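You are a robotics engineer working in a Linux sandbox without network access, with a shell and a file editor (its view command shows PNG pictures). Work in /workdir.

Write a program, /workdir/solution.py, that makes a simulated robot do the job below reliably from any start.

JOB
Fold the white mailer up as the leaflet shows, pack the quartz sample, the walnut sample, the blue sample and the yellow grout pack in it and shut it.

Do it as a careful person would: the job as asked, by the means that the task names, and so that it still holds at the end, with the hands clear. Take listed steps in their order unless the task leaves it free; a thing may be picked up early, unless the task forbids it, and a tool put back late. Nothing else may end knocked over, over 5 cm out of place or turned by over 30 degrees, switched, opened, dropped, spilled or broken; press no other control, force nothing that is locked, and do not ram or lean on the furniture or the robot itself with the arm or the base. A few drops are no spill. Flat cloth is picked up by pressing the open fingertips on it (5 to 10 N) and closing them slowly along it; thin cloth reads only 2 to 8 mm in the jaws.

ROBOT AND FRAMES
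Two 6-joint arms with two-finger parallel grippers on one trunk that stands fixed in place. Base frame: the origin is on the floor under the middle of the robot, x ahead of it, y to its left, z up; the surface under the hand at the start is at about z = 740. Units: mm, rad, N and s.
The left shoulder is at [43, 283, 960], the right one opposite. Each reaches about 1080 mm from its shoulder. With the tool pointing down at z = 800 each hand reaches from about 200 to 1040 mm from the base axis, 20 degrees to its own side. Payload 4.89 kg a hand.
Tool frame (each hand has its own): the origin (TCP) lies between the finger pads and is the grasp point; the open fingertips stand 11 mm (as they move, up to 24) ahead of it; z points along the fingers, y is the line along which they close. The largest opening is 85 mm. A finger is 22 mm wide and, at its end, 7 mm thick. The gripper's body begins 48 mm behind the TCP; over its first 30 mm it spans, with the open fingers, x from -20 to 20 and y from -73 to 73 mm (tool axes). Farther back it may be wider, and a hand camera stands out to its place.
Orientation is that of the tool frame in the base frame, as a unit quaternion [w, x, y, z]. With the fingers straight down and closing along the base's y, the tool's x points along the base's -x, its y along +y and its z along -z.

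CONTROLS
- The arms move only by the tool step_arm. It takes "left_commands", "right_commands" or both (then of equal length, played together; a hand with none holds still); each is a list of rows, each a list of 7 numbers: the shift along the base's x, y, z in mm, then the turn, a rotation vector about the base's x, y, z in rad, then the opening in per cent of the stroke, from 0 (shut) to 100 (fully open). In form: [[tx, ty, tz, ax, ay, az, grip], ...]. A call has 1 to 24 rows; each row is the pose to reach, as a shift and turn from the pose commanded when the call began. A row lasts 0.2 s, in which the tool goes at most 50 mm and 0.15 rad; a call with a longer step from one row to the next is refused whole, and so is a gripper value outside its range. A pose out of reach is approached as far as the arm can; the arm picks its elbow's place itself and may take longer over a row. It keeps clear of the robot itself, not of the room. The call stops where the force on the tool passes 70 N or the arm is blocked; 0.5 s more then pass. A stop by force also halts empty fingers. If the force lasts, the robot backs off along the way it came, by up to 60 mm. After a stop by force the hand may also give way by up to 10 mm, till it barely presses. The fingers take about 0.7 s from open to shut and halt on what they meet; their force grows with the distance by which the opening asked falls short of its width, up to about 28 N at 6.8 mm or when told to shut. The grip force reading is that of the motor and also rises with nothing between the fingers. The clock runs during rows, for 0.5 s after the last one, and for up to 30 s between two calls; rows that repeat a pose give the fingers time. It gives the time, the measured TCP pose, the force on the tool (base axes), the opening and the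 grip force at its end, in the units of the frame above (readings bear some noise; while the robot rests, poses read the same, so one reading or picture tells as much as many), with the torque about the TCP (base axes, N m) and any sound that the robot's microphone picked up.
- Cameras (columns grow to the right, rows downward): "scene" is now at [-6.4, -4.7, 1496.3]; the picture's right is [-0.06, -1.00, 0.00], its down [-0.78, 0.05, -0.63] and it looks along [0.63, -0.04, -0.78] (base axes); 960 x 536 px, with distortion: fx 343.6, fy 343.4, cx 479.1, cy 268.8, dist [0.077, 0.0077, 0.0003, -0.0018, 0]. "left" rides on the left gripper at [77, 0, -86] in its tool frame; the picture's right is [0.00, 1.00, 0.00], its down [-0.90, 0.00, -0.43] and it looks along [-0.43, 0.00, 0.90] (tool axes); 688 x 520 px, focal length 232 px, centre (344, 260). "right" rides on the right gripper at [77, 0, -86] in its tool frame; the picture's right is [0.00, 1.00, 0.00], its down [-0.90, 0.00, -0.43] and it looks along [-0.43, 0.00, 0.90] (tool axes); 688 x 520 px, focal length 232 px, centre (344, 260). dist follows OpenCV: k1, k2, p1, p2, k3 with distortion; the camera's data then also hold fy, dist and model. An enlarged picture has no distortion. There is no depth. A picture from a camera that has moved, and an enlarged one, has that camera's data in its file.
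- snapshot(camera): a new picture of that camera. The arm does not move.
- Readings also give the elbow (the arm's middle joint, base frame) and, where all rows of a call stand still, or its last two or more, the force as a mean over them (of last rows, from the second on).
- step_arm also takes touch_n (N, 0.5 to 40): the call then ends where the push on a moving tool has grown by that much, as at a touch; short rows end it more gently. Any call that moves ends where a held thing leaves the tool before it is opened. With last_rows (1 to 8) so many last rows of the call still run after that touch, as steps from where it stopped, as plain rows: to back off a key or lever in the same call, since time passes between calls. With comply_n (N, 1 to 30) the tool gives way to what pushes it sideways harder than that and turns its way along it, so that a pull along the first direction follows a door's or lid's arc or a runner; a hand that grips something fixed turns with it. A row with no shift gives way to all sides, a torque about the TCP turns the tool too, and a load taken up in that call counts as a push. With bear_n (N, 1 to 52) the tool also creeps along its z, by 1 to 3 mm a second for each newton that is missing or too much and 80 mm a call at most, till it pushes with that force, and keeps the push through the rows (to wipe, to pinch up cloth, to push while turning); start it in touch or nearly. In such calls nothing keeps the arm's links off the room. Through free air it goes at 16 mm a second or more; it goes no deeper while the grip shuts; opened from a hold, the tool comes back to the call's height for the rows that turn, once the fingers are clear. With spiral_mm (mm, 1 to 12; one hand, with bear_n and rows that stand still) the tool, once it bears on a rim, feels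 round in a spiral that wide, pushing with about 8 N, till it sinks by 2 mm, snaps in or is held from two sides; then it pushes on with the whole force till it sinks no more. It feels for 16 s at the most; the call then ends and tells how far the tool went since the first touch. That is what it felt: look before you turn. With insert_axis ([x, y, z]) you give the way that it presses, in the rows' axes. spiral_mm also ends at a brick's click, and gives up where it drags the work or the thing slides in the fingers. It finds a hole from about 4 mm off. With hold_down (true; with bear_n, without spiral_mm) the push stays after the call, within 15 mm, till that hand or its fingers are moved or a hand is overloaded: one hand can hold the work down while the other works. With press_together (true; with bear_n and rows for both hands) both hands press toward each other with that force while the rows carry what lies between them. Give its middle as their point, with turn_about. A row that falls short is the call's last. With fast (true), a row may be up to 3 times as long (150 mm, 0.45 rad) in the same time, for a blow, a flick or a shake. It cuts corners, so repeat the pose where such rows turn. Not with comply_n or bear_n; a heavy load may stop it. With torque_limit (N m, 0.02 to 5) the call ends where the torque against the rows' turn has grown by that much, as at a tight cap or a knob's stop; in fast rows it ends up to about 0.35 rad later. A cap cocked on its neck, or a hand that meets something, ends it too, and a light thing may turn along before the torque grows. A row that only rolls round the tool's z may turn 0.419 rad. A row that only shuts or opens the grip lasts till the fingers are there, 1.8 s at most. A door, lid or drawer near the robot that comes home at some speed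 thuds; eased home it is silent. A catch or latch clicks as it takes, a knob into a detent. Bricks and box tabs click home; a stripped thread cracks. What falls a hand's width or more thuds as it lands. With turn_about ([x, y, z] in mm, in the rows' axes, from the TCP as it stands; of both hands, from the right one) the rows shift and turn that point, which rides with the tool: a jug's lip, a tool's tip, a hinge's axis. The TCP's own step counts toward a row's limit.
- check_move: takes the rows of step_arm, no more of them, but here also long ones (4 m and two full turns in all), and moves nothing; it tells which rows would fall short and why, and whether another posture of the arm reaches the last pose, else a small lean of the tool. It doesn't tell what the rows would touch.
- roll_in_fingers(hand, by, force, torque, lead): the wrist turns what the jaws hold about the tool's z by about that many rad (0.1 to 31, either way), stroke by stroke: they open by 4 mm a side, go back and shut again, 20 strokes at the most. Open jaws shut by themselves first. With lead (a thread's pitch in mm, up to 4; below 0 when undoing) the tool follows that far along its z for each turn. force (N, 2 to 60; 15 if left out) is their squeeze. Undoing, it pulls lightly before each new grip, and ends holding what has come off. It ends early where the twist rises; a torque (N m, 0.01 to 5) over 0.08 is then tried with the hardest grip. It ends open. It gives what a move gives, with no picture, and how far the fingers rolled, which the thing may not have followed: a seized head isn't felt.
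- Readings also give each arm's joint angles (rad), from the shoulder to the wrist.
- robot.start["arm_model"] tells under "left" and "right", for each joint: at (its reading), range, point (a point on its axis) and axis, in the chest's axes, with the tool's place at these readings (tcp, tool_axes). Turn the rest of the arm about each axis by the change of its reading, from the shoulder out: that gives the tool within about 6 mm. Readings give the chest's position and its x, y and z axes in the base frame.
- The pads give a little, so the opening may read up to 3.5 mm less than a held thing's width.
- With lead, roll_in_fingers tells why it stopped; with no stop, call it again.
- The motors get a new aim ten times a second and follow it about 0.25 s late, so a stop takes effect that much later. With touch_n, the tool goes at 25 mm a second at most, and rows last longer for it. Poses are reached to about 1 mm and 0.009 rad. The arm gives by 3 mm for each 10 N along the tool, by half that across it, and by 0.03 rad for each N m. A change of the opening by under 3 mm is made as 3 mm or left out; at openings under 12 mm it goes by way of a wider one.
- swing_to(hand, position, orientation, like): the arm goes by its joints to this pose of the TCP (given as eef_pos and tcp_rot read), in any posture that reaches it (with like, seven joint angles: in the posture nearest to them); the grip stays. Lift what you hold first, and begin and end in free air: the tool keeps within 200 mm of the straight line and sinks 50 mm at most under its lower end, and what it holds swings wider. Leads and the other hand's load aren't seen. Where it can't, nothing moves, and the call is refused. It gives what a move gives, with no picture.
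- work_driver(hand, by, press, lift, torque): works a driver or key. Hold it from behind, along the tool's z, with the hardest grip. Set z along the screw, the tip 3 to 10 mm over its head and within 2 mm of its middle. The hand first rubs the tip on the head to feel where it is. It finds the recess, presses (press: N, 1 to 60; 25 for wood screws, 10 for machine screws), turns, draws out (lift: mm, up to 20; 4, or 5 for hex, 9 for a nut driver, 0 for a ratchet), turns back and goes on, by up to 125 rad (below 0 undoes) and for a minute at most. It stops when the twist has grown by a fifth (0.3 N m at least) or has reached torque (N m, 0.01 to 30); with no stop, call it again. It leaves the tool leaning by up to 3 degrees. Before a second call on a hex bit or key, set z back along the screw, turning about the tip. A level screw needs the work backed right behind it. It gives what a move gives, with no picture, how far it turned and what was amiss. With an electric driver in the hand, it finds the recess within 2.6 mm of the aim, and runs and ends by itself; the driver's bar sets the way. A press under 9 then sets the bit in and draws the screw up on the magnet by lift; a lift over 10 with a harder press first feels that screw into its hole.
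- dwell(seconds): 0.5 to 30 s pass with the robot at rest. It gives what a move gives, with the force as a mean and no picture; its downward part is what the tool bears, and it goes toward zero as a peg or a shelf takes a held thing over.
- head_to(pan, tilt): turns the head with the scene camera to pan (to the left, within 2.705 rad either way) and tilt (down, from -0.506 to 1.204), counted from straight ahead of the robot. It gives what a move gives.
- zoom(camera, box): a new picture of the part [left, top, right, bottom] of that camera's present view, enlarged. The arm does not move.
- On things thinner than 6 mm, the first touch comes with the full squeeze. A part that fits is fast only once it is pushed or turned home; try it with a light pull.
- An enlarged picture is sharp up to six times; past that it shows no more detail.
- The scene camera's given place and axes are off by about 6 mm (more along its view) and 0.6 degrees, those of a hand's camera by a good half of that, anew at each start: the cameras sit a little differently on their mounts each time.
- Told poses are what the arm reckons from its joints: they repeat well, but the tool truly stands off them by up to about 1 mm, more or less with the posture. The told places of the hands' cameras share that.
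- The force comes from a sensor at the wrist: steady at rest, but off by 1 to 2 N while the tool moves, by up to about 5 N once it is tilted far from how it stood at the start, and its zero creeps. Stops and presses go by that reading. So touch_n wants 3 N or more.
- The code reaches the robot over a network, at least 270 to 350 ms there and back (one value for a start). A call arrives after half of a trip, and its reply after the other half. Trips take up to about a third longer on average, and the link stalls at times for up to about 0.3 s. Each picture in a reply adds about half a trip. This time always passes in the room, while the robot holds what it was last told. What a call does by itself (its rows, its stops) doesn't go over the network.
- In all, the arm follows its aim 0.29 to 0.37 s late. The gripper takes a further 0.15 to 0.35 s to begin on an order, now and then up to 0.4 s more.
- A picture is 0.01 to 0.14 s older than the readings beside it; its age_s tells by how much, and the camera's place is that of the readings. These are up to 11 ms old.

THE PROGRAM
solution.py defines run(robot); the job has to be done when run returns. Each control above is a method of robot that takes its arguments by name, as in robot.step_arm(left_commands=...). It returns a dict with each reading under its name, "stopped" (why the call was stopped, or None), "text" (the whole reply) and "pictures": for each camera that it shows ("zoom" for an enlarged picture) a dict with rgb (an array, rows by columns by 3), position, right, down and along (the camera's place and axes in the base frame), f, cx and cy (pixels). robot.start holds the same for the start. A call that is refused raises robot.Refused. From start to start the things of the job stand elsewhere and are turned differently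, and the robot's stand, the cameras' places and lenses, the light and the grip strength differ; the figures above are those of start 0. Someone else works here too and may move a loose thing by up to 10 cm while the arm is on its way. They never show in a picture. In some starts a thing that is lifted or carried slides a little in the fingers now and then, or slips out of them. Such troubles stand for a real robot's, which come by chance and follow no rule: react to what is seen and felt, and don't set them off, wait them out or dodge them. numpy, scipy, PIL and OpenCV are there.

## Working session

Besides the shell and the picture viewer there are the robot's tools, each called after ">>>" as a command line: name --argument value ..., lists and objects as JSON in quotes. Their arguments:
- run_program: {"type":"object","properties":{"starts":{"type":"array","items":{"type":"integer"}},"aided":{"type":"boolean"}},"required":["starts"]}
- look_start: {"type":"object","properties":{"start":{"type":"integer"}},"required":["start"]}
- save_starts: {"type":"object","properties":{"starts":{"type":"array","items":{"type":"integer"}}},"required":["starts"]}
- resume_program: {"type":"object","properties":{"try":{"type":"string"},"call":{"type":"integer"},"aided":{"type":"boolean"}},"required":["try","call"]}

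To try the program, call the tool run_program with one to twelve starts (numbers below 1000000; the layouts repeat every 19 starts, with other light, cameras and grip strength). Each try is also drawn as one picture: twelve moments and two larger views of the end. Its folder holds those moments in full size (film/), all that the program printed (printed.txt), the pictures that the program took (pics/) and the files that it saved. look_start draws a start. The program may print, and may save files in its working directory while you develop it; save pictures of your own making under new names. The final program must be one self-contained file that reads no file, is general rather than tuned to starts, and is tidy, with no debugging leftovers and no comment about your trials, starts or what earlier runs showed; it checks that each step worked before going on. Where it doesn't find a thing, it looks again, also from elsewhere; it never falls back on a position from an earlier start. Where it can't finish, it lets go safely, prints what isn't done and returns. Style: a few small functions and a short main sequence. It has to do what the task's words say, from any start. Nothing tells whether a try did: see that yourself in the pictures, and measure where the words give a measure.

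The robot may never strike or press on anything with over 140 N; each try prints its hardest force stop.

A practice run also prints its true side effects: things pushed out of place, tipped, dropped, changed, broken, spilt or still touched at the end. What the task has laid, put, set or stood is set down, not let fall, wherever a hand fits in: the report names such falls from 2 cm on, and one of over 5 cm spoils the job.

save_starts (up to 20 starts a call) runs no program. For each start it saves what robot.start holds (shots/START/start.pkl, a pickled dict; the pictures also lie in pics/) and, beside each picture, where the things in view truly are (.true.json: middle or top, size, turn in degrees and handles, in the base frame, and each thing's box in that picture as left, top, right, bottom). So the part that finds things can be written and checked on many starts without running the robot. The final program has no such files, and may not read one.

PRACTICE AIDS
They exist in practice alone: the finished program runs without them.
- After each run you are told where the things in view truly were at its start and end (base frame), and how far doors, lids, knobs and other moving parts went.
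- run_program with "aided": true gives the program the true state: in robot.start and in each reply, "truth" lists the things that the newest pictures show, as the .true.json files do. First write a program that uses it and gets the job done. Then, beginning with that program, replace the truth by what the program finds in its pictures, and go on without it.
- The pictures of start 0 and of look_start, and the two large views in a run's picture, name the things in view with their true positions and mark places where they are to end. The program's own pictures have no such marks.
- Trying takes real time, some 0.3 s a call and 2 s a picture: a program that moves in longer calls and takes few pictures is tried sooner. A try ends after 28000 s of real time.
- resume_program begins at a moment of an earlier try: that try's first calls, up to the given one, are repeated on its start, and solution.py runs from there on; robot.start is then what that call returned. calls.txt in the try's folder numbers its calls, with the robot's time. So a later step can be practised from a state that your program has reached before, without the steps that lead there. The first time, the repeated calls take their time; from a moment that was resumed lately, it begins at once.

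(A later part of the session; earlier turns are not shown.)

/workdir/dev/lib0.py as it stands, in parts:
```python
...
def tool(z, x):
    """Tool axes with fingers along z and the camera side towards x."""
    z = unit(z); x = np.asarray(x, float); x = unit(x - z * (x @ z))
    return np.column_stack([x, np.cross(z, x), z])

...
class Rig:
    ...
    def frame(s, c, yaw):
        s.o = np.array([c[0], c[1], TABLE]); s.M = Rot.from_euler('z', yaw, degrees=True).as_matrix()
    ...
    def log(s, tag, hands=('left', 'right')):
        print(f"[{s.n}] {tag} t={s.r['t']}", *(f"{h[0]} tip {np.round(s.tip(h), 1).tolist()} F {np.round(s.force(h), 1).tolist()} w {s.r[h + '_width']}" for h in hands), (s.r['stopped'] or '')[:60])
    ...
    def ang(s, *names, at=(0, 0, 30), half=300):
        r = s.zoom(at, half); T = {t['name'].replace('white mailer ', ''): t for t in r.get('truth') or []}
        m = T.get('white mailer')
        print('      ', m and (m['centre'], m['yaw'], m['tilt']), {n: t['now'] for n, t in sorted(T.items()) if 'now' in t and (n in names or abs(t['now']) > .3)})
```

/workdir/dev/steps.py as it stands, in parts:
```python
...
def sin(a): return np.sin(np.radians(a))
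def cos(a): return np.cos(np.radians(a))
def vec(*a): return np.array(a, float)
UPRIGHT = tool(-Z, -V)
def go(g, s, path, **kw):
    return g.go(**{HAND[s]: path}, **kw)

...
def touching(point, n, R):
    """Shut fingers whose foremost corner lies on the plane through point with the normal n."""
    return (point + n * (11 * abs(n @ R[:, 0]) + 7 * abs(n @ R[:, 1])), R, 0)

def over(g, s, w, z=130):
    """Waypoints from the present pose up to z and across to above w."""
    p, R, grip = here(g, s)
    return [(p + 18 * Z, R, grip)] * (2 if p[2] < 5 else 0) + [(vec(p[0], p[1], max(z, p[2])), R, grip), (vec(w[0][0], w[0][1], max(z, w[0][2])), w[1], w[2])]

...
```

```bash
cd /workdir; ls; ls dev runs
```

```text
__pycache__
dev
pics
runs
shots
solution.py
start0
dev:
e1.py
e2.py
e3.py
e4.py
e5.py
geom.py
lib0.py
mk.sh
mont.py
rect.py
steps.py
survey.py

runs:
002_start0
003_start18
004_start18
005_start18
006_start18
007_start18
008_start18
009_start18
010_start18
011_start18
012_start18
013_start18
014_start18
015_start18
016_start18
017_start18
018_start18
019_start18
020_start18
021_start18
022_start18
023_start18
024_start18
```

```bash
cd /workdir; cat dev/lib0.py; cat dev/steps.py; cat dev/mk.sh; cat dev/e4.py; cat dev/e5.py
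```

```text
import time
import numpy as np
import cv2
from scipy.spatial.transform import Rotation as Rot

TABLE = 740.0
def unit(v):
    v = np.asarray(v, float)
    return v / np.linalg.norm(v)

def tool(z, x):
    """Tool axes with fingers along z and the camera side towards x."""
    z = unit(z); x = np.asarray(x, float); x = unit(x - z * (x @ z))
    return np.column_stack([x, np.cross(z, x), z])

def tip_ahead(grip):
    return float(np.sqrt(57.5 ** 2 - (0.425 * grip - 5.5) ** 2) - 33)

class Rig:
    def __init__(s, robot):
        s.robot = robot; s.r = robot.start; s.cmd = {}; s.grip = {}; s.truth = {}
        for h in ('left', 'right'):
            s.cmd[h] = s.pose(h); s.grip[h] = float(np.clip(s.r[h + '_width'] / 85 * 100, 0, 100))
        s.o = np.zeros(3); s.M = np.eye(3); s.n = 0
        s.note(s.r)
        s.scene = (s.r['pictures'] if 'scene' in s.r['pictures'] else s.snap()['pictures'])['scene']
    def note(s, r):
        for t in r.get('truth') or []: s.truth[t['name'].replace('white mailer ', '')] = t
    def pose(s, h):
        w, x, y, z = s.r[h + '_tcp_rot']
        return np.array(s.r[h + '_eef_pos'], float), Rot.from_quat([x, y, z, w]).as_matrix()
    def frame(s, c, yaw):
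        s.o = np.array([c[0], c[1], TABLE]); s.M = Rot.from_euler('z', yaw, degrees=True).as_matrix()
    def frame_truth(s):
        t = s.truth['white mailer']; s.frame(t['centre'], t['yaw'])
    def tip(s, h):
        p, R = s.pose(h)
        return s.M.T @ (p + R[:, 2] * tip_ahead(s.r[h + '_width'] / .85) - s.o)
    def force(s, h):
        return s.M.T @ np.array(s.r[h + '_ft_force'])
    def W(s, tip, R, grip):
        R = s.M @ R
        return s.o + s.M @ np.asarray(tip, float) - R[:, 2] * tip_ahead(grip), R, grip
    def go(s, left=None, right=None, step=40, turn=0.14, **kw):
        """left/right: lists of (tip, R, grip) in the mailer frame, equal length"""
        paths = {h: [s.W(*w) for w in p] for h, p in (('left', left), ('right', right)) if p}
        rows = {h: [] for h in paths}
        last = {h: (*s.cmd[h], s.grip[h]) for h in paths}
        for i in range(max(map(len, paths.values()))):
            nxt = {h: p[min(i, len(p) - 1)] for h, p in paths.items()}
            rv = {h: Rot.from_matrix(nxt[h][1] @ last[h][1].T).as_rotvec() for h in paths}
            n = max(1, *(int(np.ceil(max(np.linalg.norm(nxt[h][0] - last[h][0]) / step, np.linalg.norm(rv[h]) / turn) - 1e-6)) for h in paths))
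            for h in paths:
                for k in range(1, n + 1):
                    f = k / n
                    rows[h].append((last[h][0] + f * (nxt[h][0] - last[h][0]), Rot.from_rotvec(f * rv[h]).as_matrix() @ last[h][1], last[h][2] + f * (nxt[h][2] - last[h][2])))
            last = nxt
        N = len(next(iter(rows.values())))
        a = 0; retries = 0
        while a < N:
            args = {h + '_commands': [[*(p - s.cmd[h][0]), *Rot.from_matrix(R @ s.cmd[h][1].T).as_rotvec(), g] for p, R, g in rows[h][a:a + 24]] for h in rows}
            args = {k: np.array(v).tolist() for k, v in args.items()}
            s.r = s.robot.step_arm(**args, **kw); s.note(s.r); s.n += 1
            for h in rows:
                p, R, s.grip[h] = rows[h][min(a + 24, N) - 1]
                s.cmd[h] = s.pose(h) if s.r['stopped'] or 'bear_n' in kw or 'comply_n' in kw else (p, R)
                if np.linalg.norm(s.force(h)) < 4 and np.linalg.norm(s.cmd[h][0] - s.pose(h)[0]) > 3:
                    print('   RESYNC', h, np.round(s.pose(h)[0] - s.cmd[h][0], 1)); s.cmd[h] = s.pose(h)
            if s.r['stopped']:
                print('   STOP', s.n, s.r['stopped'][:300])
                if kw or retries or 'force' in s.r['stopped'] or 'block' in s.r['stopped']: break
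                retries += 1; h = next(iter(rows))
                a += int(np.argmin([np.linalg.norm(p - s.cmd[h][0]) + 100 * np.linalg.norm(R - s.cmd[h][1]) for p, R, _ in rows[h][a:a + 24]]))
            else:
                a += 24
        return s.r['stopped']
    def log(s, tag, hands=('left', 'right')):
        print(f"[{s.n}] {tag} t={s.r['t']}", *(f"{h[0]} tip {np.round(s.tip(h), 1).tolist()} F {np.round(s.force(h), 1).tolist()} w {s.r[h + '_width']}" for h in hands), (s.r['stopped'] or '')[:60])
    def snap(s, cam='scene'):
        r = s.robot.snapshot(camera=cam); s.n += 1; s.note(r); return r
    def zoom(s, at=(0, 0, 30), half=300, cam='scene'):
        p = s.scene
        X = s.o + s.M @ np.array(at, float) - p['position']; z = X @ p['along']
        x = p['cx'] + p['f'] * (X @ p['right']) / z; y = p['cy'] + p['f'] * (X @ p['down']) / z; w = half * p['f'] / z
        r = s.robot.zoom(camera='scene', box=[int(x - w), int(y - w * .56), int(x + w), int(y + w * .56)]); s.n += 1; s.note(r); return r
    def angles(s, r=None):
        T = {t['name'].replace('white mailer ', ''): t for t in (r or s.r).get('truth') or []}
        m = T.get('white mailer')
        print('    ', m and (m['centre'], m['yaw'], m['tilt']), {n: t['now'] for n, t in sorted(T.items()) if 'now' in t})
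    def ang(s, *names, at=(0, 0, 30), half=300):
        r = s.zoom(at, half); T = {t['name'].replace('white mailer ', ''): t for t in r.get('truth') or []}
        m = T.get('white mailer')
        print('      ', m and (m['centre'], m['yaw'], m['tilt']), {n: t['now'] for n, t in sorted(T.items()) if 'now' in t and (n in names or abs(t['now']) > .3)})

U, V, Z = np.eye(3)
HAND = {1: 'right', -1: 'left'}
def sin(a): return np.sin(np.radians(a))
def cos(a): return np.cos(np.radians(a))
def vec(*a): return np.array(a, float)
UPRIGHT = tool(-Z, -V)

def go(g, s, path, **kw):
    return g.go(**{HAND[s]: path}, **kw)

def here(g, s):
    p, R = g.cmd[HAND[s]]; grip = g.grip[HAND[s]]
    return g.M.T @ (p + R[:, 2] * tip_ahead(grip) - g.o), g.M.T @ R, grip

def shifted(w, d):
    return (w[0] + d, w[1], w[2])

def touching(point, n, R):
    """Shut fingers whose foremost corner lies on the plane through point with the normal n."""
    return (point + n * (11 * abs(n @ R[:, 0]) + 7 * abs(n @ R[:, 1])), R, 0)

def over(g, s, w, z=130):
    """Waypoints from the present pose up to z and across to above w."""
    p, R, grip = here(g, s)
    return [(p + 18 * Z, R, grip)] * (2 if p[2] < 5 else 0) + [(vec(p[0], p[1], max(z, p[2])), R, grip), (vec(w[0][0], w[0][1], max(z, w[0][2])), w[1], w[2])]

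def hold(g, s, u, v, R, grip=100, z=130, deep=8):
    w = (vec(u, v, 12), R, grip)
    go(g, s, over(g, s, w, z) + [w])
    go(g, s, [shifted(w, -(12 + deep) * Z)], step=4); g.log('hold', [HAND[s]])

def park(g, s, z=130):
    go(g, s, over(g, s, (vec(s * 300, -40, 170), UPRIGHT, 0), z))

def drag(g, centre, yaw, v=0):
    start = [(vec(s * 145, v, 12), UPRIGHT, 0) for s in (-1, 1)]
    g.go(*[over(g, s, w) + [w] for s, w in zip((-1, 1), start)])
    g.go(*[[shifted(w, -15 * Z)] for w in start], step=4); g.log('pressed')
    shift = g.M.T @ (vec(*centre, TABLE) - g.o)
    turn = Rot.from_matrix(g.M.T @ Rot.from_euler('z', yaw, degrees=True).as_matrix()).as_rotvec()
    def moved(w, f):
        T = Rot.from_rotvec(f * turn).as_matrix()
        return (T @ (w[0] - 15 * Z) + f * shift, T @ w[1], 0)
    g.go(*[[moved(w, f) for f in np.linspace(0, 1, 7)[1:]] for w in start], step=6); g.log('dragged')
    g.frame(centre, yaw)
    g.go(*[[w, shifted(w, 100 * Z)] for w in start], step=20)

def front_wall(g, s, most=144):
    R = tool((0, sin(30), -cos(30)), s * U)
    def push(a):
        out, n = vec(0, -cos(a), sin(a)), vec(0, -sin(a), -cos(a))
        hinge = vec(s * 70, -66.5, 1.5)
        if a < 60:
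            return (hinge + 73 * out + 1.5 * n + 14 * R[:, 2] + 7 * vec(0, -cos(30), -sin(30)), R, 0)
        return touching(hinge + (59 if a < 100 else 55) * out + 1.5 * n, n, R)
    w = shifted(push(0), -15 * V)
    go(g, s, over(g, s, w) + [w])
    for seq in ((0, 10, 20), (30, 45, 60, 75, 90), (105, 120, 130), (140, most)):
        go(g, s, [push(a) for a in seq], step=6); g.log('front %d' % seq[-1])
    g.ang('front wall')
    go(g, s, [push(a) for a in (130, 110, 90, 70)] + [shifted(push(70), vec(0, -10, 60))], step=10); g.ang('front wall')



def leaning(s, lean=45):
    """Fingers pointing inward and down from the side s, the camera to the front."""
    return tool((-s * sin(lean), 0, -cos(lean)), -V)


def rocked(w, tilt, edge):
    T = Rot.from_euler('x', tilt, degrees=True).as_matrix(); pivot = vec(0, edge, 0)
    return (pivot + T @ (w[0] - pivot), T @ w[1], w[2])


def under_tuck(s, a, r=216):
    R = leaning(s, 52); n = vec(0, sin(a), -cos(a))
    edge = vec(s * 92, 66.5 + r * cos(a), 1.5 + r * sin(a)) + 1.5 * n
    return (edge + 20 * R[:, 2] + n * (11 * abs(n @ R[:, 0]) + 7 * abs(n @ R[:, 1]) + 20 * max(0, -n @ R[:, 2])), R, 0)

def back_wall(g, s, edge):
    R = leaning(s, 52)
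    w = (vec(s * 125, 280, 12), R, 0)
    go(g, s, over(g, s, w, 100) + [w])
    hold(g, -s, -s * 10, edge + 8, tool(-Z, -s * U), grip=62, deep=4); held = here(g, -s)
    go(g, -s, [rocked(held, t, edge) for t in (3, 6, 9, 12)]); g.log('rock')
    go(g, s, [(vec(s * 76, 280, 12), R, 0)], step=15); g.log('under')
    go(g, -s, [rocked(held, t, edge) for t in (9, 6, 3, 0)]); g.log('rock')
    go(g, s, [under_tuck(s, a) for a in (10, 20, 30, 45, 60, 75, 88)], step=15); g.log('back'); g.ang('back wall', 'lid', at=(0, 80, 60))
    go(g, s, [under_tuck(s, a) for a in (75, 60, 45, 30, 18)], step=15); g.ang('back wall', 'lid', at=(0, 80, 60))
    hold(g, -s, -s * 232, 25, tool(-Z, -s * U), grip=62, z=110)
    for seq in ((30, 45, 60, 75, 90, 105, 120, 130), (142,), (154,)):
        go(g, s, [under_tuck(s, a) for a in seq], step=15); g.log('back %d' % seq[-1]); g.ang('back wall', 'lid', at=(0, 80, 60))
    go(g, s, [under_tuck(s, a) for a in (140, 130, 115, 100, 85, 70, 55)], step=15); g.ang('back wall', 'lid', at=(0, 80, 60))
    go(g, s, [shifted(under_tuck(s, 55), s * 140 * U)])

def ear(g, s, e, wall=75, most=155):
    R = leaning(s, 50)
    def push(b, back=0):
        m = vec(0, -e * sin(wall), cos(wall)); n = s * U * sin(b) - m * cos(b)
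        hinge = vec(s * 105, e * (66.5 + 24 * cos(wall)), 1.5 + 24 * sin(wall))
        return touching(hinge + 45 * (s * U * cos(b) + m * sin(b)) + (1.5 + back) * n, n, R)
    w = shifted(push(0, 18), s * 45 * U)
    go(g, s, over(g, s, w, 120) + [w, push(0, 18)])
    name = ('left', 'right')[s > 0] + (' front ear', ' back ear')[e > 0]
    for seq in ((0, 15, 30, 45, 60, 75, 90), (105, 120, 135, most)):
        go(g, s, [push(b) for b in seq], step=8); g.log(name); g.ang(name, at=(s * 100, e * 50, 40), half=150)
    go(g, s, [push(b) for b in (135, 115, 95, 75, 60)] + [shifted(push(60), vec(s * 50, 0, 30))], step=10); g.ang(name, at=(s * 100, e * 50, 40), half=150)

def under_side(s, a, v):
    R = leaning(s, 45); n = vec(s * sin(a), 0, -cos(a))
    edge = vec(s * (108.3 + 149.5 * cos(a)), v, 1.5 + 149.5 * sin(a)) + 1.5 * n
    return (edge + 22 * R[:, 2] + n * (7 * abs(n @ R[:, 1]) + 22 * max(0, -n @ R[:, 2])), R, 0)

def astride(s, inner, outer, z):
    return (vec(s * (inner + outer) / 2, 0, z), UPRIGHT, (outer - inner) / .85)

def side_up(g, s, edge):
    R = leaning(s, 45)
    w = (vec(s * 280, 42, 7), R, 0)
    hold(g, -s, -s * 45, edge + 14, tool(-Z, -s * U), grip=62, deep=5, z=40); held = here(g, -s)
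    go(g, s, over(g, s, w, 110) + [w])
    go(g, -s, [rocked(held, t, edge) for t in (5, 10, 15, 20)]); g.log('rock')
    go(g, s, [(vec(s * 246, 42, 7), R, 0)], step=10); g.log('under')
    go(g, -s, [rocked(held, t, edge) for t in (15, 10, 5, 0)]); g.log('rock')
    names = [('left', 'right')[s > 0] + n for n in (' outer wall', ' wall top', ' inner wall')]
    for seq in (((10, 42), (20, 42), (30, 42), (45, 30)), ((60, 15), (75, 0), (88, 0))):
        go(g, s, [under_side(s, *a) for a in seq], step=10); g.log('side'); g.ang(*names, at=(s * 100, 0, 60), half=180)
    go(g, s, [astride(s, 121, 121, 133)] + [astride(s, 121, 121 + w, 133) for w in (15, 30, 45, 60, 72, 72)]); g.log('open')

def side_roll(g, s):
    names = [('left', 'right')[s > 0] + n for n in (' outer wall', ' wall top', ' inner wall')]
    def roll(b, outer):
        u = 105 - 58 * sin(b) + 1.5 * cos(b) + 7 * (b < 90)
        return astride(s, u, outer or u + 72, 76 + 58 * cos(b) + 1.5 * sin(b))
    for seq in (((0, 0), (15, 0), (30, 0)), ((45, 0), (60, 0)), ((75, 0), (90, 0)), ((105, 117), (120, 112), (130, 111))):
        go(g, s, [roll(*b) for b in seq], step=6); g.log('roll %d' % seq[-1][0]); g.ang(*names, at=(s * 100, 0, 60), half=180)
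    for seq in ((66, 72, 78, 84), (88, 92, 96, 100), (104, 104, 104)):
        go(g, s, [astride(s, u, 110.5, 38) for u in seq]); g.log('shut %d' % seq[-1]); print(g.r[HAND[s] + '_grip_force'], [l for l in g.r['text'].split('\n') if 'sound' in l or 'click' in l]); g.ang(*names, at=(s * 100, 0, 60), half=180)
#!/bin/bash
cd /workdir; cat "$@" > solution.py; python3 -m py_compile solution.py

def run(robot):
    g = Rig(robot); g.frame((418, 76), -91)
    go(g, -1, [shifted(here(g, -1), 60 * Z)])
    side_up(g, 1, -23); side_roll(g, 1)

def run(robot):
    g = Rig(robot); g.frame((503, 73), -89); s = 1
    R = tool((0, sin(30), -cos(30)), s * U)
    def push(a):
        out, n = vec(0, -cos(a), sin(a)), vec(0, -sin(a), -cos(a))
        return touching(vec(s * 70, -66.5, 1.5) + (59 if a < 100 else 55) * out + 1.5 * n, n, R)
    def release():
        go(g, s, [push(a) for a in (130, 110, 100, 90, 80, 70, 62)], step=6); g.ang('front wall', half=200)
    for t in (10, 30, 30, 30):
        g.ang('front wall', half=200); robot.dwell(seconds=t); print('dwell', t); release()
        go(g, s, [push(a) for a in (70, 90, 110, 130, 140)], step=8)
    release()
```

View /workdir/start0/pics/000_scene.png

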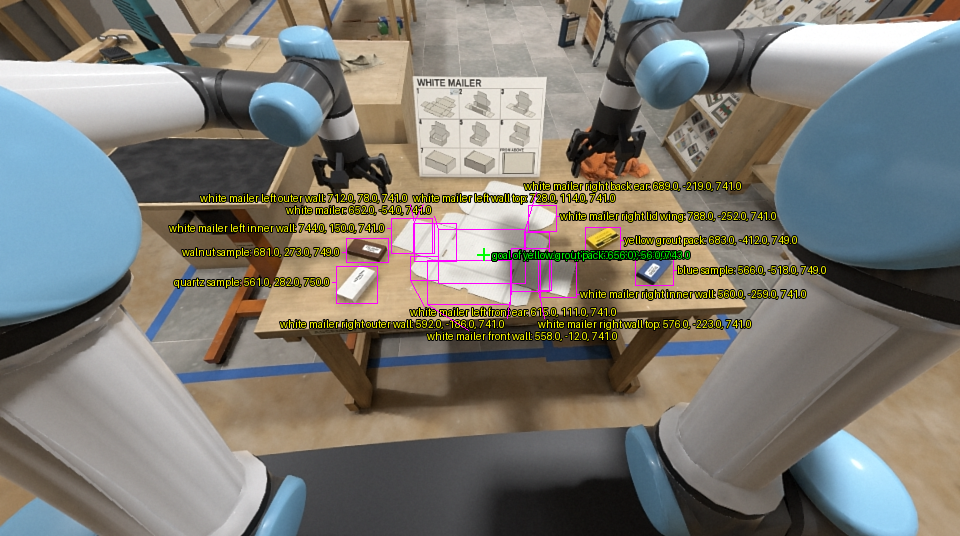

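```bash
cd /workdir; ls pics | head -100; ls runs/023_start18 runs/023_start18/*/ | head -80; cat runs/024_start18/printed.txt; cat runs/023_start18/printed.txt
```

```text
m.png
rect0.png
survey0.png
survey1.png
tables.png
runs/023_start18:
calls.txt
film
film.png
pics
printed.txt
solution.py

runs/023_start18/film/:
00_117s.png
01_128s.png
02_138s.png
03_146s.png
04_154s.png
05_162s.png
06_162s.png
07_171s.png
08_183s.png
09_193s.png
10_206s.png
11_212s.png

runs/023_start18/pics/:
092_scene.json
092_scene.png
104_zoom.json
104_zoom.png
106_zoom.json
106_zoom.png
110_zoom.json
110_zoom.png
112_zoom.json
112_zoom.png
114_zoom.json
114_zoom.png
116_zoom.json
116_zoom.png
120_zoom.json
120_zoom.png
122_zoom.json
122_zoom.png
124_zoom.json
124_zoom.png
       ([506.0, 72.0, 741.0], -88.0, 0) {'front wall': 138.2, 'left front ear': -6.5, 'right front ear': -6.5}
dwell 10
   RESYNC right [ 0.4 -0.8 -3.3]
       ([506.0, 72.0, 741.0], -88.0, 0) {'front wall': 82.1, 'left front ear': -1.3, 'right front ear': -1.3}
       ([506.0, 72.0, 741.0], -88.0, 0) {'front wall': 135.3, 'left front ear': -1.7, 'right front ear': -1.7}
dwell 30
       ([506.0, 72.0, 741.0], -88.0, 0) {'front wall': 82.1, 'left front ear': -1.3, 'right front ear': -1.3}
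       ([506.0, 72.0, 741.0], -88.0, 0) {'front wall': 135.1, 'left front ear': -1.5, 'right front ear': -1.5}
dwell 30
       ([506.0, 72.0, 741.0], -88.0, 0) {'front wall': 82.1, 'left front ear': -1.4, 'right front ear': -1.4}
       ([506.0, 72.0, 741.0], -88.0, 0) {'front wall': 135.0, 'left front ear': -1.4, 'right front ear': -1.4}
dwell 30
       ([506.0, 72.0, 741.0], -88.0, 0) {'front wall': 82.1, 'left front ear': -1.4, 'right front ear': -1.4}
       ([506.0, 72.0, 741.0], -88.0, 0) {'front wall': 82.1, 'left front ear': -1.4, 'right front ear': -1.4}
   STOP 2 stopped in row 2 (left hand): the held thing left the tool; the commanded pose is now the measured one
[5] hold t=170.6 l tip [-45.4, -8.5, 2.7] F [-2.5, -3.1, 18.8] w 54.7 
[7] rock t=175.7 l tip [-45.1, -11.9, 8.1] F [-1.0, -12.0, 20.4] w 55.1 r tip [279.8, 41.5, 7.6] F [1.7, -0.1, 0.8] w 0.0 
[8] under t=177.5 l tip [-46.7, -12.1, 7.2] F [-6.1, -13.0, 18.4] w 55.4 r tip [247.8, 43.1, 7.1] F [7.4, 3.1, 0.3] w 0.0 
[9] rock t=179.3 l tip [-45.9, -8.1, 2.4] F [-4.6, -1.1, 17.2] w 54.4 r tip [245.8, 41.7, 7.4] F [1.8, 0.5, -0.1] w 0.0 
[10] side t=182.8 l tip [-45.8, -8.1, 2.4] F [-4.2, -1.2, 16.9] w 54.4 r tip [204.8, 30.1, 85.8] F [2.0, 0.6, -0.3] w 0.0 
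       ([420.0, 78.0, 741.0], -91.0, 0) {'back wall': 71.2, 'front wall': 65.2, 'left back ear': -1.2, 'left front ear': -1.0, 'right back ear': 78.5, 'right inner wall': 4.3, 'right outer wall': 41.0, 'right wall top': 7.5}
[12] side t=186.8 l tip [-45.7, -8.1, 2.4] F [-4.0, -1.1, 17.1] w 54.4 r tip [119.8, -0.2, 134.8] F [2.2, 0.3, -0.3] w 0.0 
       ([420.0, 78.0, 741.0], -91.0, 0) {'back wall': 70.4, 'front wall': 65.2, 'left front ear': -1.0, 'right back ear': 86.0, 'right front ear': 85.3, 'right inner wall': 4.6, 'right outer wall': 80.9, 'right wall top': 6.5}
[14] open t=190.8 l tip [-45.7, -8.1, 2.4] F [-4.0, -1.1, 17.2] w 54.4 r tip [157.1, 0.0, 133.1] F [0.8, -0.4, 0.3] w 71.6 
[15] roll 30 t=193.4 l tip [-45.7, -8.1, 2.4] F [-3.5, -1.0, 17.3] w 54.4 r tip [120.4, -0.1, 127.3] F [1.9, -1.1, 0.9] w 71.6 
       ([420.0, 78.0, 741.0], -91.0, 0) {'back wall': 70.4, 'front wall': 65.2, 'left front ear': -1.0, 'right back ear': 98.6, 'right front ear': 97.4, 'right inner wall': 15.3, 'right outer wall': 93.1, 'right wall top': 10.9}
[17] roll 60 t=196.2 l tip [-45.6, -8.1, 2.4] F [-3.4, -0.9, 17.1] w 54.4 r tip [98.2, -0.1, 107.5] F [1.1, 0.4, 2.3] w 72.0 
       ([420.0, 78.0, 741.0], -91.0, 0) {'back wall': 70.3, 'front wall': 65.4, 'left front ear': -1.0, 'right back ear': 106.0, 'right front ear': 105.3, 'right inner wall': 23.4, 'right outer wall': 95.5, 'right wall top': 27.2}
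[19] roll 90 t=198.9 l tip [-45.6, -8.1, 2.4] F [-3.5, -0.9, 17.3] w 54.4 r tip [82.7, -0.5, 79.0] F [0.9, 0.1, 3.3] w 72.7 
       ([420.0, 78.0, 741.0], -91.0, 0) {'back wall': 70.2, 'front wall': 65.3, 'left front ear': -1.0, 'right back ear': 105.0, 'right front ear': 103.6, 'right inner wall': 63.4, 'right outer wall': 95.2, 'right wall top': 21.6}
[21] roll 130 t=202.7 l tip [-45.5, -8.1, 2.4] F [-3.2, -1.0, 17.1] w 54.4 r tip [85.9, 0.5, 45.2] F [3.9, 1.4, 11.7] w 58.0 
       ([420.0, 78.0, 741.0], -91.0, 0) {'back wall': 70.0, 'front wall': 64.6, 'left back ear': -1.2, 'left front ear': -1.0, 'right back ear': 89.6, 'right front ear': 89.6, 'right inner wall': 88.2, 'right outer wall': 89.5, 'right wall top': 10.1}
   STOP 23 stopped in row 4 (right hand): the held thing left the tool; the commanded pose is now the measured one
[24] shut 84 t=207.0 l tip [-44.8, -8.1, 2.9] F [0.3, 0.5, 3.3] w 52.6 r tip [93.5, 0.2, 46.4] F [-7.1, -2.0, 21.4] w 45.4 
13.6 []
       ([419.0, 78.0, 741.0], -91.0, 0) {'back wall': 70.0, 'front wall': 65.0, 'left back ear': -1.2, 'left front ear': -1.0, 'right back ear': 89.6, 'right front ear': 89.5, 'right inner wall': 93.4, 'right outer wall': 89.7, 'right wall top': 7.0}
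[26] shut 100 t=209.4 l tip [-44.4, -8.2, 3.0] F [2.2, 0.0, 3.9] w 52.6 r tip [99.9, 1.1, 47.0] F [-12.0, -0.1, 20.6] w 42.1 
13.8 []
       ([420.0, 73.0, 741.0], -91.0, 0) {'back wall': 70.0, 'front wall': 65.2, 'left back ear': -1.2, 'left front ear': -1.0, 'right back ear': 89.5, 'right front ear': 89.4, 'right inner wall': 93.5, 'right outer wall': 89.7, 'right wall top': 7.1}
[28] shut 104 t=211.6 l tip [-44.4, -8.2, 2.9] F [2.0, -0.1, 3.7] w 52.6 r tip [102.0, 1.0, 46.9] F [-11.3, -1.5, 20.9] w 41.8 
13.4 []
       ([420.0, 71.0, 741.0], -91.0, 0) {'back wall': 69.9, 'front wall': 65.4, 'left back ear': -1.2, 'left front ear': -1.0, 'right back ear': 89.5, 'right front ear': 89.4, 'right inner wall': 93.6, 'right outer wall': 89.6, 'right wall top': 7.3}
```

View /workdir/runs/023_start18/film.png

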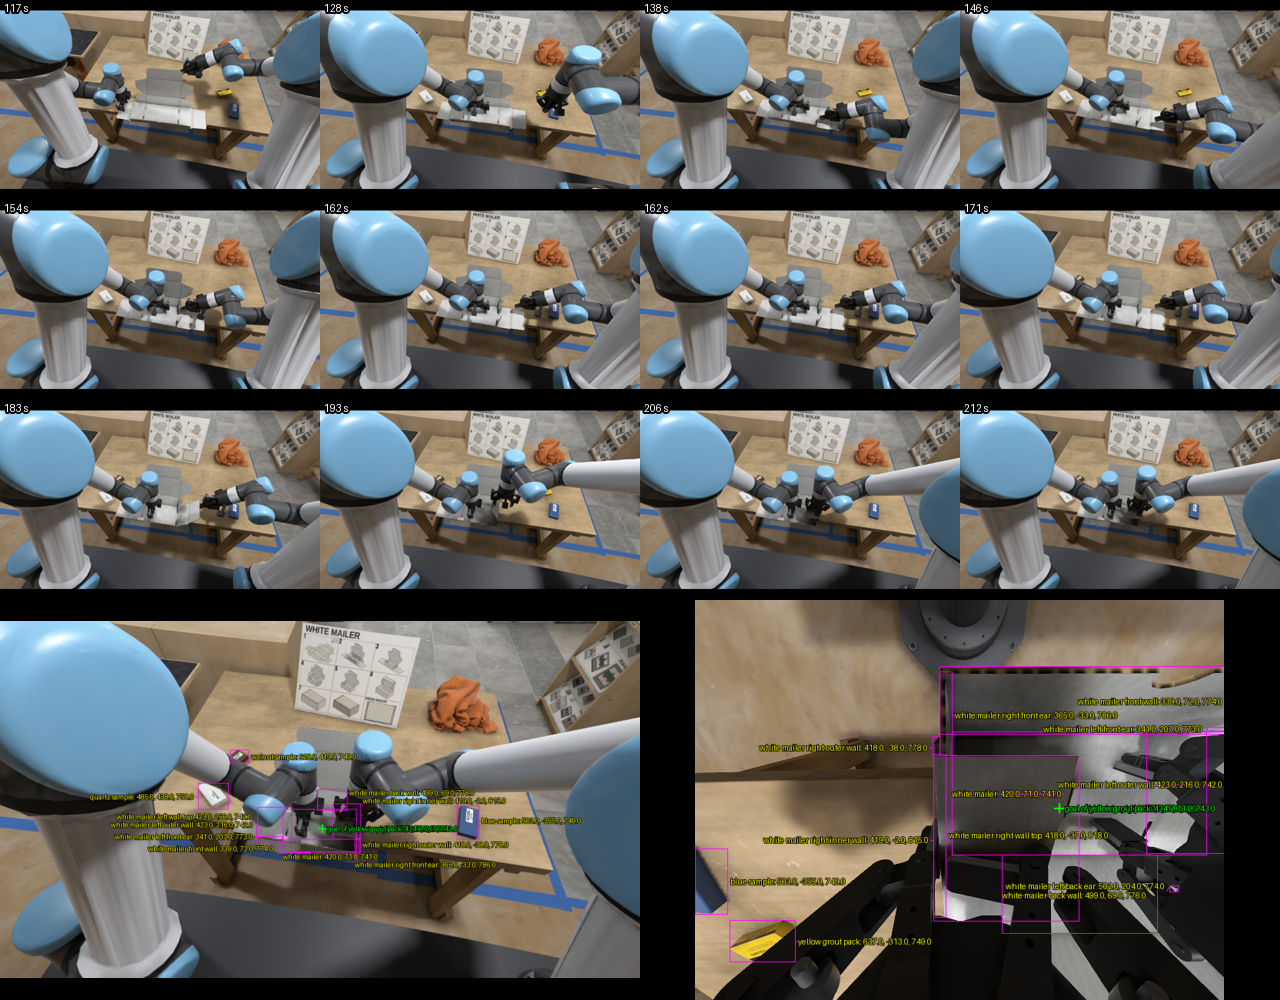

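```bash
cd /workdir; cat > dev/e6.py <<'EOF'

def run(robot):
    g = Rig(robot); g.frame((506, 72), -88); s = 1
    R = tool((0, sin(30), -cos(30)), s * U)
    def push(a):
        out, n = vec(0, -cos(a), sin(a)), vec(0, -sin(a), -cos(a))
        return touching(vec(s * 70, -66.5, 1.5) + (59 if a < 100 else 55) * out + 1.5 * n, n, R)
    def pull(a):
        out, n = vec(0, -cos(a), sin(a)), vec(0, sin(a), cos(a))
        return touching(vec(s * 70, -66.5, 1.5) + 55 * out + 1.5 * n, n, UPRIGHT)
    def A(tag): print(tag, end=''); g.ang('front wall', half=200)
    def release(): go(g, s, [push(a) for a in (130, 110, 100, 90, 80, 70, 62)], step=6); A('rel')
    go(g, s, [push(150)], step=6); A('150'); release()
    for t in (2, 4, 8):
        go(g, s, [push(a) for a in (70, 90, 110, 130, 150)], step=8); robot.dwell(seconds=t); g.log('', ['right']); A('dwell %d' % t); release()
    for lo in (75, 60):
        w = pull(110); go(g, s, over(g, s, w, 90) + [w]); go(g, s, [pull(a) for a in (95, lo)], step=6); robot.dwell(seconds=3); g.log('', ['right']); A('out')
        go(g, s, [pull(a) for a in (95, 110)], step=6); A('rel')
        w = push(55); go(g, s, over(g, s, w, 90) + [w]); go(g, s, [push(a) for a in (70, 80, 93)], step=6); robot.dwell(seconds=1); g.log('', ['right']); A('in')
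        go(g, s, [push(a) for a in (80, 70, 60)], step=6); A('rel')
    def ear(b, back=0):
        n = s * U * sin(b) - V * cos(b); m = s * U * cos(b) + V * sin(b)
        R = tool(-Z * cos(20) - n * sin(20), m)
        return touching(vec(s * 105, -66.5, 14) + 48 * m + (1.5 + back) * n, n, tool(R[:, 2], -V if 0 else -n))
    def ear(b, back=0):
        n = s * U * sin(b) - V * cos(b); m = s * U * cos(b) + V * sin(b)
        R = tool(-Z * cos(25) - n * sin(25), s * U)
        return touching(vec(s * 105, -66.5, 14) + 48 * m + (1.5 + back) * n, n, R)
    w = ear(-25, 10); go(g, s, over(g, s, w, 90) + [w])
    go(g, s, [ear(b) for b in (-20, 0, 20, 40, 60, 80, 100, 120, 135, 148)], step=8); robot.dwell(seconds=8); g.log('', ['right']); A('ear')
    go(g, s, [ear(b) for b in (135, 120, 100, 80, 65)], step=8); A('rel')
EOF
dev/mk.sh dev/lib0.py dev/steps.py dev/e6.py
```

```text
(no output)
```

>>> resume_program --try "015_start18" --call 13 --aided true

```text
start 18: the program ran to its end; ended at 167 s after 51 calls; force stops 1, the hardest at 70 N; side effects: wj mailer is still touched; picture: runs/025_start18/film.png
truly, at the start (base frame, mm): white mailer middle [591.0, 89.0, 741.0], turned -84.0 degrees; quartz sample middle [485.0, 438.0, 750.0], turned -131.0 degrees; white mailer inside top [595.0, 90.0, 743.0], turned -84.0 degrees; walnut sample middle [628.0, 419.0, 749.0], turned -26.0 degrees; blue sample middle [503.0, -355.0, 749.0], turned -10.0 degrees; yellow grout pack middle [637.0, -313.0, 749.0], turned -66.0 degrees; white mailer right inner wall middle [615.0, -133.0, 741.0], turned to 0.0 degrees (shut 90.0, open 0.0); white mailer right wall top middle [611.0, -94.0, 741.0], turned to 0.0 degrees (shut 90.0, open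 0.0); white mailer left inner wall middle [567.0, 312.0, 741.0], turned to 0.0 degrees (shut 90.0, open 0.0); white mailer left back ear middle [678.0, 235.0, 741.0], turned to 0.0 degrees (shut 90.0, open 0.0); white mailer left wall top middle [571.0, 273.0, 741.0], turned to 0.0 degrees (shut 90.0, open 0.0); white mailer right outer wall middle [606.0, -55.0, 741.0], turned to -0.0 degrees (shut 90.0, open 0.0); white mailer left lid wing middle [782.0, 235.0, 741.0], turned to 0.0 degrees (shut 90.0, open 0.0); white mailer left outer wall middle [575.0, 234.0, 741.0], turned to -0.0 degrees (shut 90.0, open 0.0); white mailer right back ear middle [707.0, -34.0, 741.0], turned to 0.0 degrees (shut 90.0, open 0.0); white mailer right front ear middle [504.0, -56.0, 741.0], turned to -0.0 degrees (shut 90.0, open 0.0)
truly, at the end (base frame, mm): white mailer middle [515.0, 75.0, 741.0], turned -85.0 degrees; quartz sample middle [485.0, 438.0, 750.0], turned -131.0 degrees; white mailer inside top [519.0, 75.0, 743.0], turned -85.0 degrees; walnut sample middle [628.0, 419.0, 749.0], turned -26.0 degrees; blue sample middle [503.0, -355.0, 749.0], turned -10.0 degrees; yellow grout pack middle [637.0, -313.0, 749.0], turned -66.0 degrees; white mailer right front ear middle [481.0, -32.0, 781.0], turned to 92.8 degrees (shut 90.0, open 0.0); white mailer right outer wall middle [528.0, -69.0, 741.0], turned to -0.0 degrees (shut 90.0, open 0.0); white mailer right wall top middle [531.0, -109.0, 742.0], turned to 0.1 degrees (shut 90.0, open 0.0); white mailer back wall middle [617.0, 84.0, 741.0], turned to -0.0 degrees (shut 90.0, open 0.0); white mailer right inner wall middle [535.0, -148.0, 742.0], turned to -0.0 degrees (shut 90.0, open 0.0); white mailer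 front wall middle [442.0, 69.0, 777.0], turned to 80.3 degrees (shut 90.0, open 0.0); white mailer left outer wall middle [501.0, 220.0, 741.0], turned to -0.0 degrees (shut 90.0, open 0.0); white mailer left back ear middle [604.0, 219.0, 742.0], turned to 0.0 degrees (shut 90.0, open 0.0); white mailer left front ear middle [427.0, 203.0, 776.0], turned to -5.8 degrees (shut 90.0, open 0.0); white mailer left wall top middle [498.0, 259.0, 742.0], turned to 0.1 degrees (shut 90.0, open 0.0)
truly, parts that move: white mailer right inner wall turns from 90 (shut) to 0 (open) degrees: 0 at the start, 0 to 0 on the way, -0 at the end; white mailer right wall top turns from 90 (shut) to 0 (open) degrees: 0 at the start, 0 to 0.1 on the way, 0.1 at the end; white mailer left inner wall turns from 90 (shut) to 0 (open) degrees: 0 at the start, 0 to 0 on the way, 0 at the end; white mailer left back ear turns from 90 (shut) to 0 (open) degrees: 0 at the start, 0 to 0 on the way, 0 at the end; white mailer left wall top turns from 90 (shut) to 0 (open) degrees: 0 at the start, 0 to 0.1 on the way, 0.1 at the end; white mailer right outer wall turns from 90 (shut) to 0 (open) degrees: -0 at the start, -0 to 0.1 on the way, -0 at the end; white mailer left lid wing turns from 90 (shut) to 0 (open) degrees: 0 at the start, 0 to 0 on the way, 0 at the end; white mailer left outer wall turns from 90 (shut) to 0 (open) degrees: -0 at the start, -0 to -0 on the way, -0 at the end
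 -14.8, 'right front ear': -14.8}
rel       ([508.0, 72.0, 741.0], -87.0, 0) {'front wall': 78.9, 'left front ear': -5.5, 'right front ear': -5.5}
[6]  t=48.0 r tip [69.3, -21.5, 32.7] F [1.8, -5.3, 11.7] w 0.0 
dwell 2       ([510.0, 72.0, 741.0], -87.0, 0) {'front wall': 144.6, 'left front ear': -21.7, 'right front ear': -21.7}
rel       ([510.0, 72.0, 741.0], -87.0, 0) {'front wall': 84.5, 'left front ear': -8.5, 'right front ear': -8.5}
[10]  t=60.6 r tip [68.9, -21.3, 31.8] F [1.8, -5.1, 10.0] w 0.0 
dwell 4       ([511.0, 72.0, 741.0], -87.0, 0) {'front wall': 144.1, 'left front ear': -21.0, 'right front ear': -21.0}
rel       ([511.0, 72.0, 741.0], -87.0, 0) {'front wall': 85.5, 'left front ear': -8.7, 'right front ear': -8.7}
[14]  t=75.1 r tip [69.5, -21.4, 31.1] F [0.9, -4.8, 9.7] w 0.0 
dwell 8       ([513.0, 72.0, 741.0], -86.0, 0) {'front wall': 143.6, 'left front ear': -19.9, 'right front ear': -19.9}
rel       ([513.0, 72.0, 741.0], -86.0, 0) {'front wall': 85.5, 'left front ear': -8.8, 'right front ear': -8.8}
[19]  t=96.4 r tip [69.6, -68.6, 55.7] F [0.0, 0.8, -0.3] w 0.0 
out       ([513.0, 72.0, 741.0], -86.0, 0) {'front wall': 66.7, 'left front ear': -8.8, 'right front ear': -8.8}
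rel       ([513.0, 72.0, 741.0], -86.0, 0) {'front wall': 68.3, 'left front ear': -8.7, 'right front ear': -8.7}
[24]  t=110.8 r tip [70.0, -71.1, 58.4] F [0.6, -0.1, 0.7] w 0.0 
in       ([513.0, 72.0, 741.0], -86.0, 0) {'front wall': 85.8, 'left front ear': -8.7, 'right front ear': -8.7}
rel       ([513.0, 72.0, 741.0], -86.0, 0) {'front wall': 85.5, 'left front ear': -8.7, 'right front ear': -8.7}
[29]  t=123.4 r tip [69.8, -84.7, 52.9] F [0.2, 1.5, -0.1] w 0.0 
out       ([511.0, 72.0, 741.0], -87.0, 0) {'front wall': 53.8, 'left front ear': -5.8, 'right front ear': -5.8}
rel       ([511.0, 72.0, 741.0], -87.0, 0) {'front wall': 68.3, 'left front ear': -5.8, 'right front ear': -5.8}
[34]  t=138.4 r tip [69.9, -71.3, 58.1] F [0.5, 0.2, 1.2] w 0.0 
in       ([511.0, 72.0, 741.0], -87.0, 0) {'front wall': 86.9, 'left front ear': -5.8, 'right front ear': -5.8}
rel       ([511.0, 72.0, 741.0], -87.0, 0) {'front wall': 85.5, 'left front ear': -5.8, 'right front ear': -5.8}
[40]  t=153.3 r tip [70.5, -31.3, 11.9] F [1.5, -0.2, -0.7] w 0.0 
ear       ([515.0, 75.0, 741.0], -85.0, 0) {'front wall': 80.6, 'left front ear': -5.8, 'right front ear': 155.8}
rel       ([515.0, 75.0, 741.0], -85.0, 0) {'front wall': 80.3, 'left front ear': -5.8, 'right front ear': 92.8}
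```

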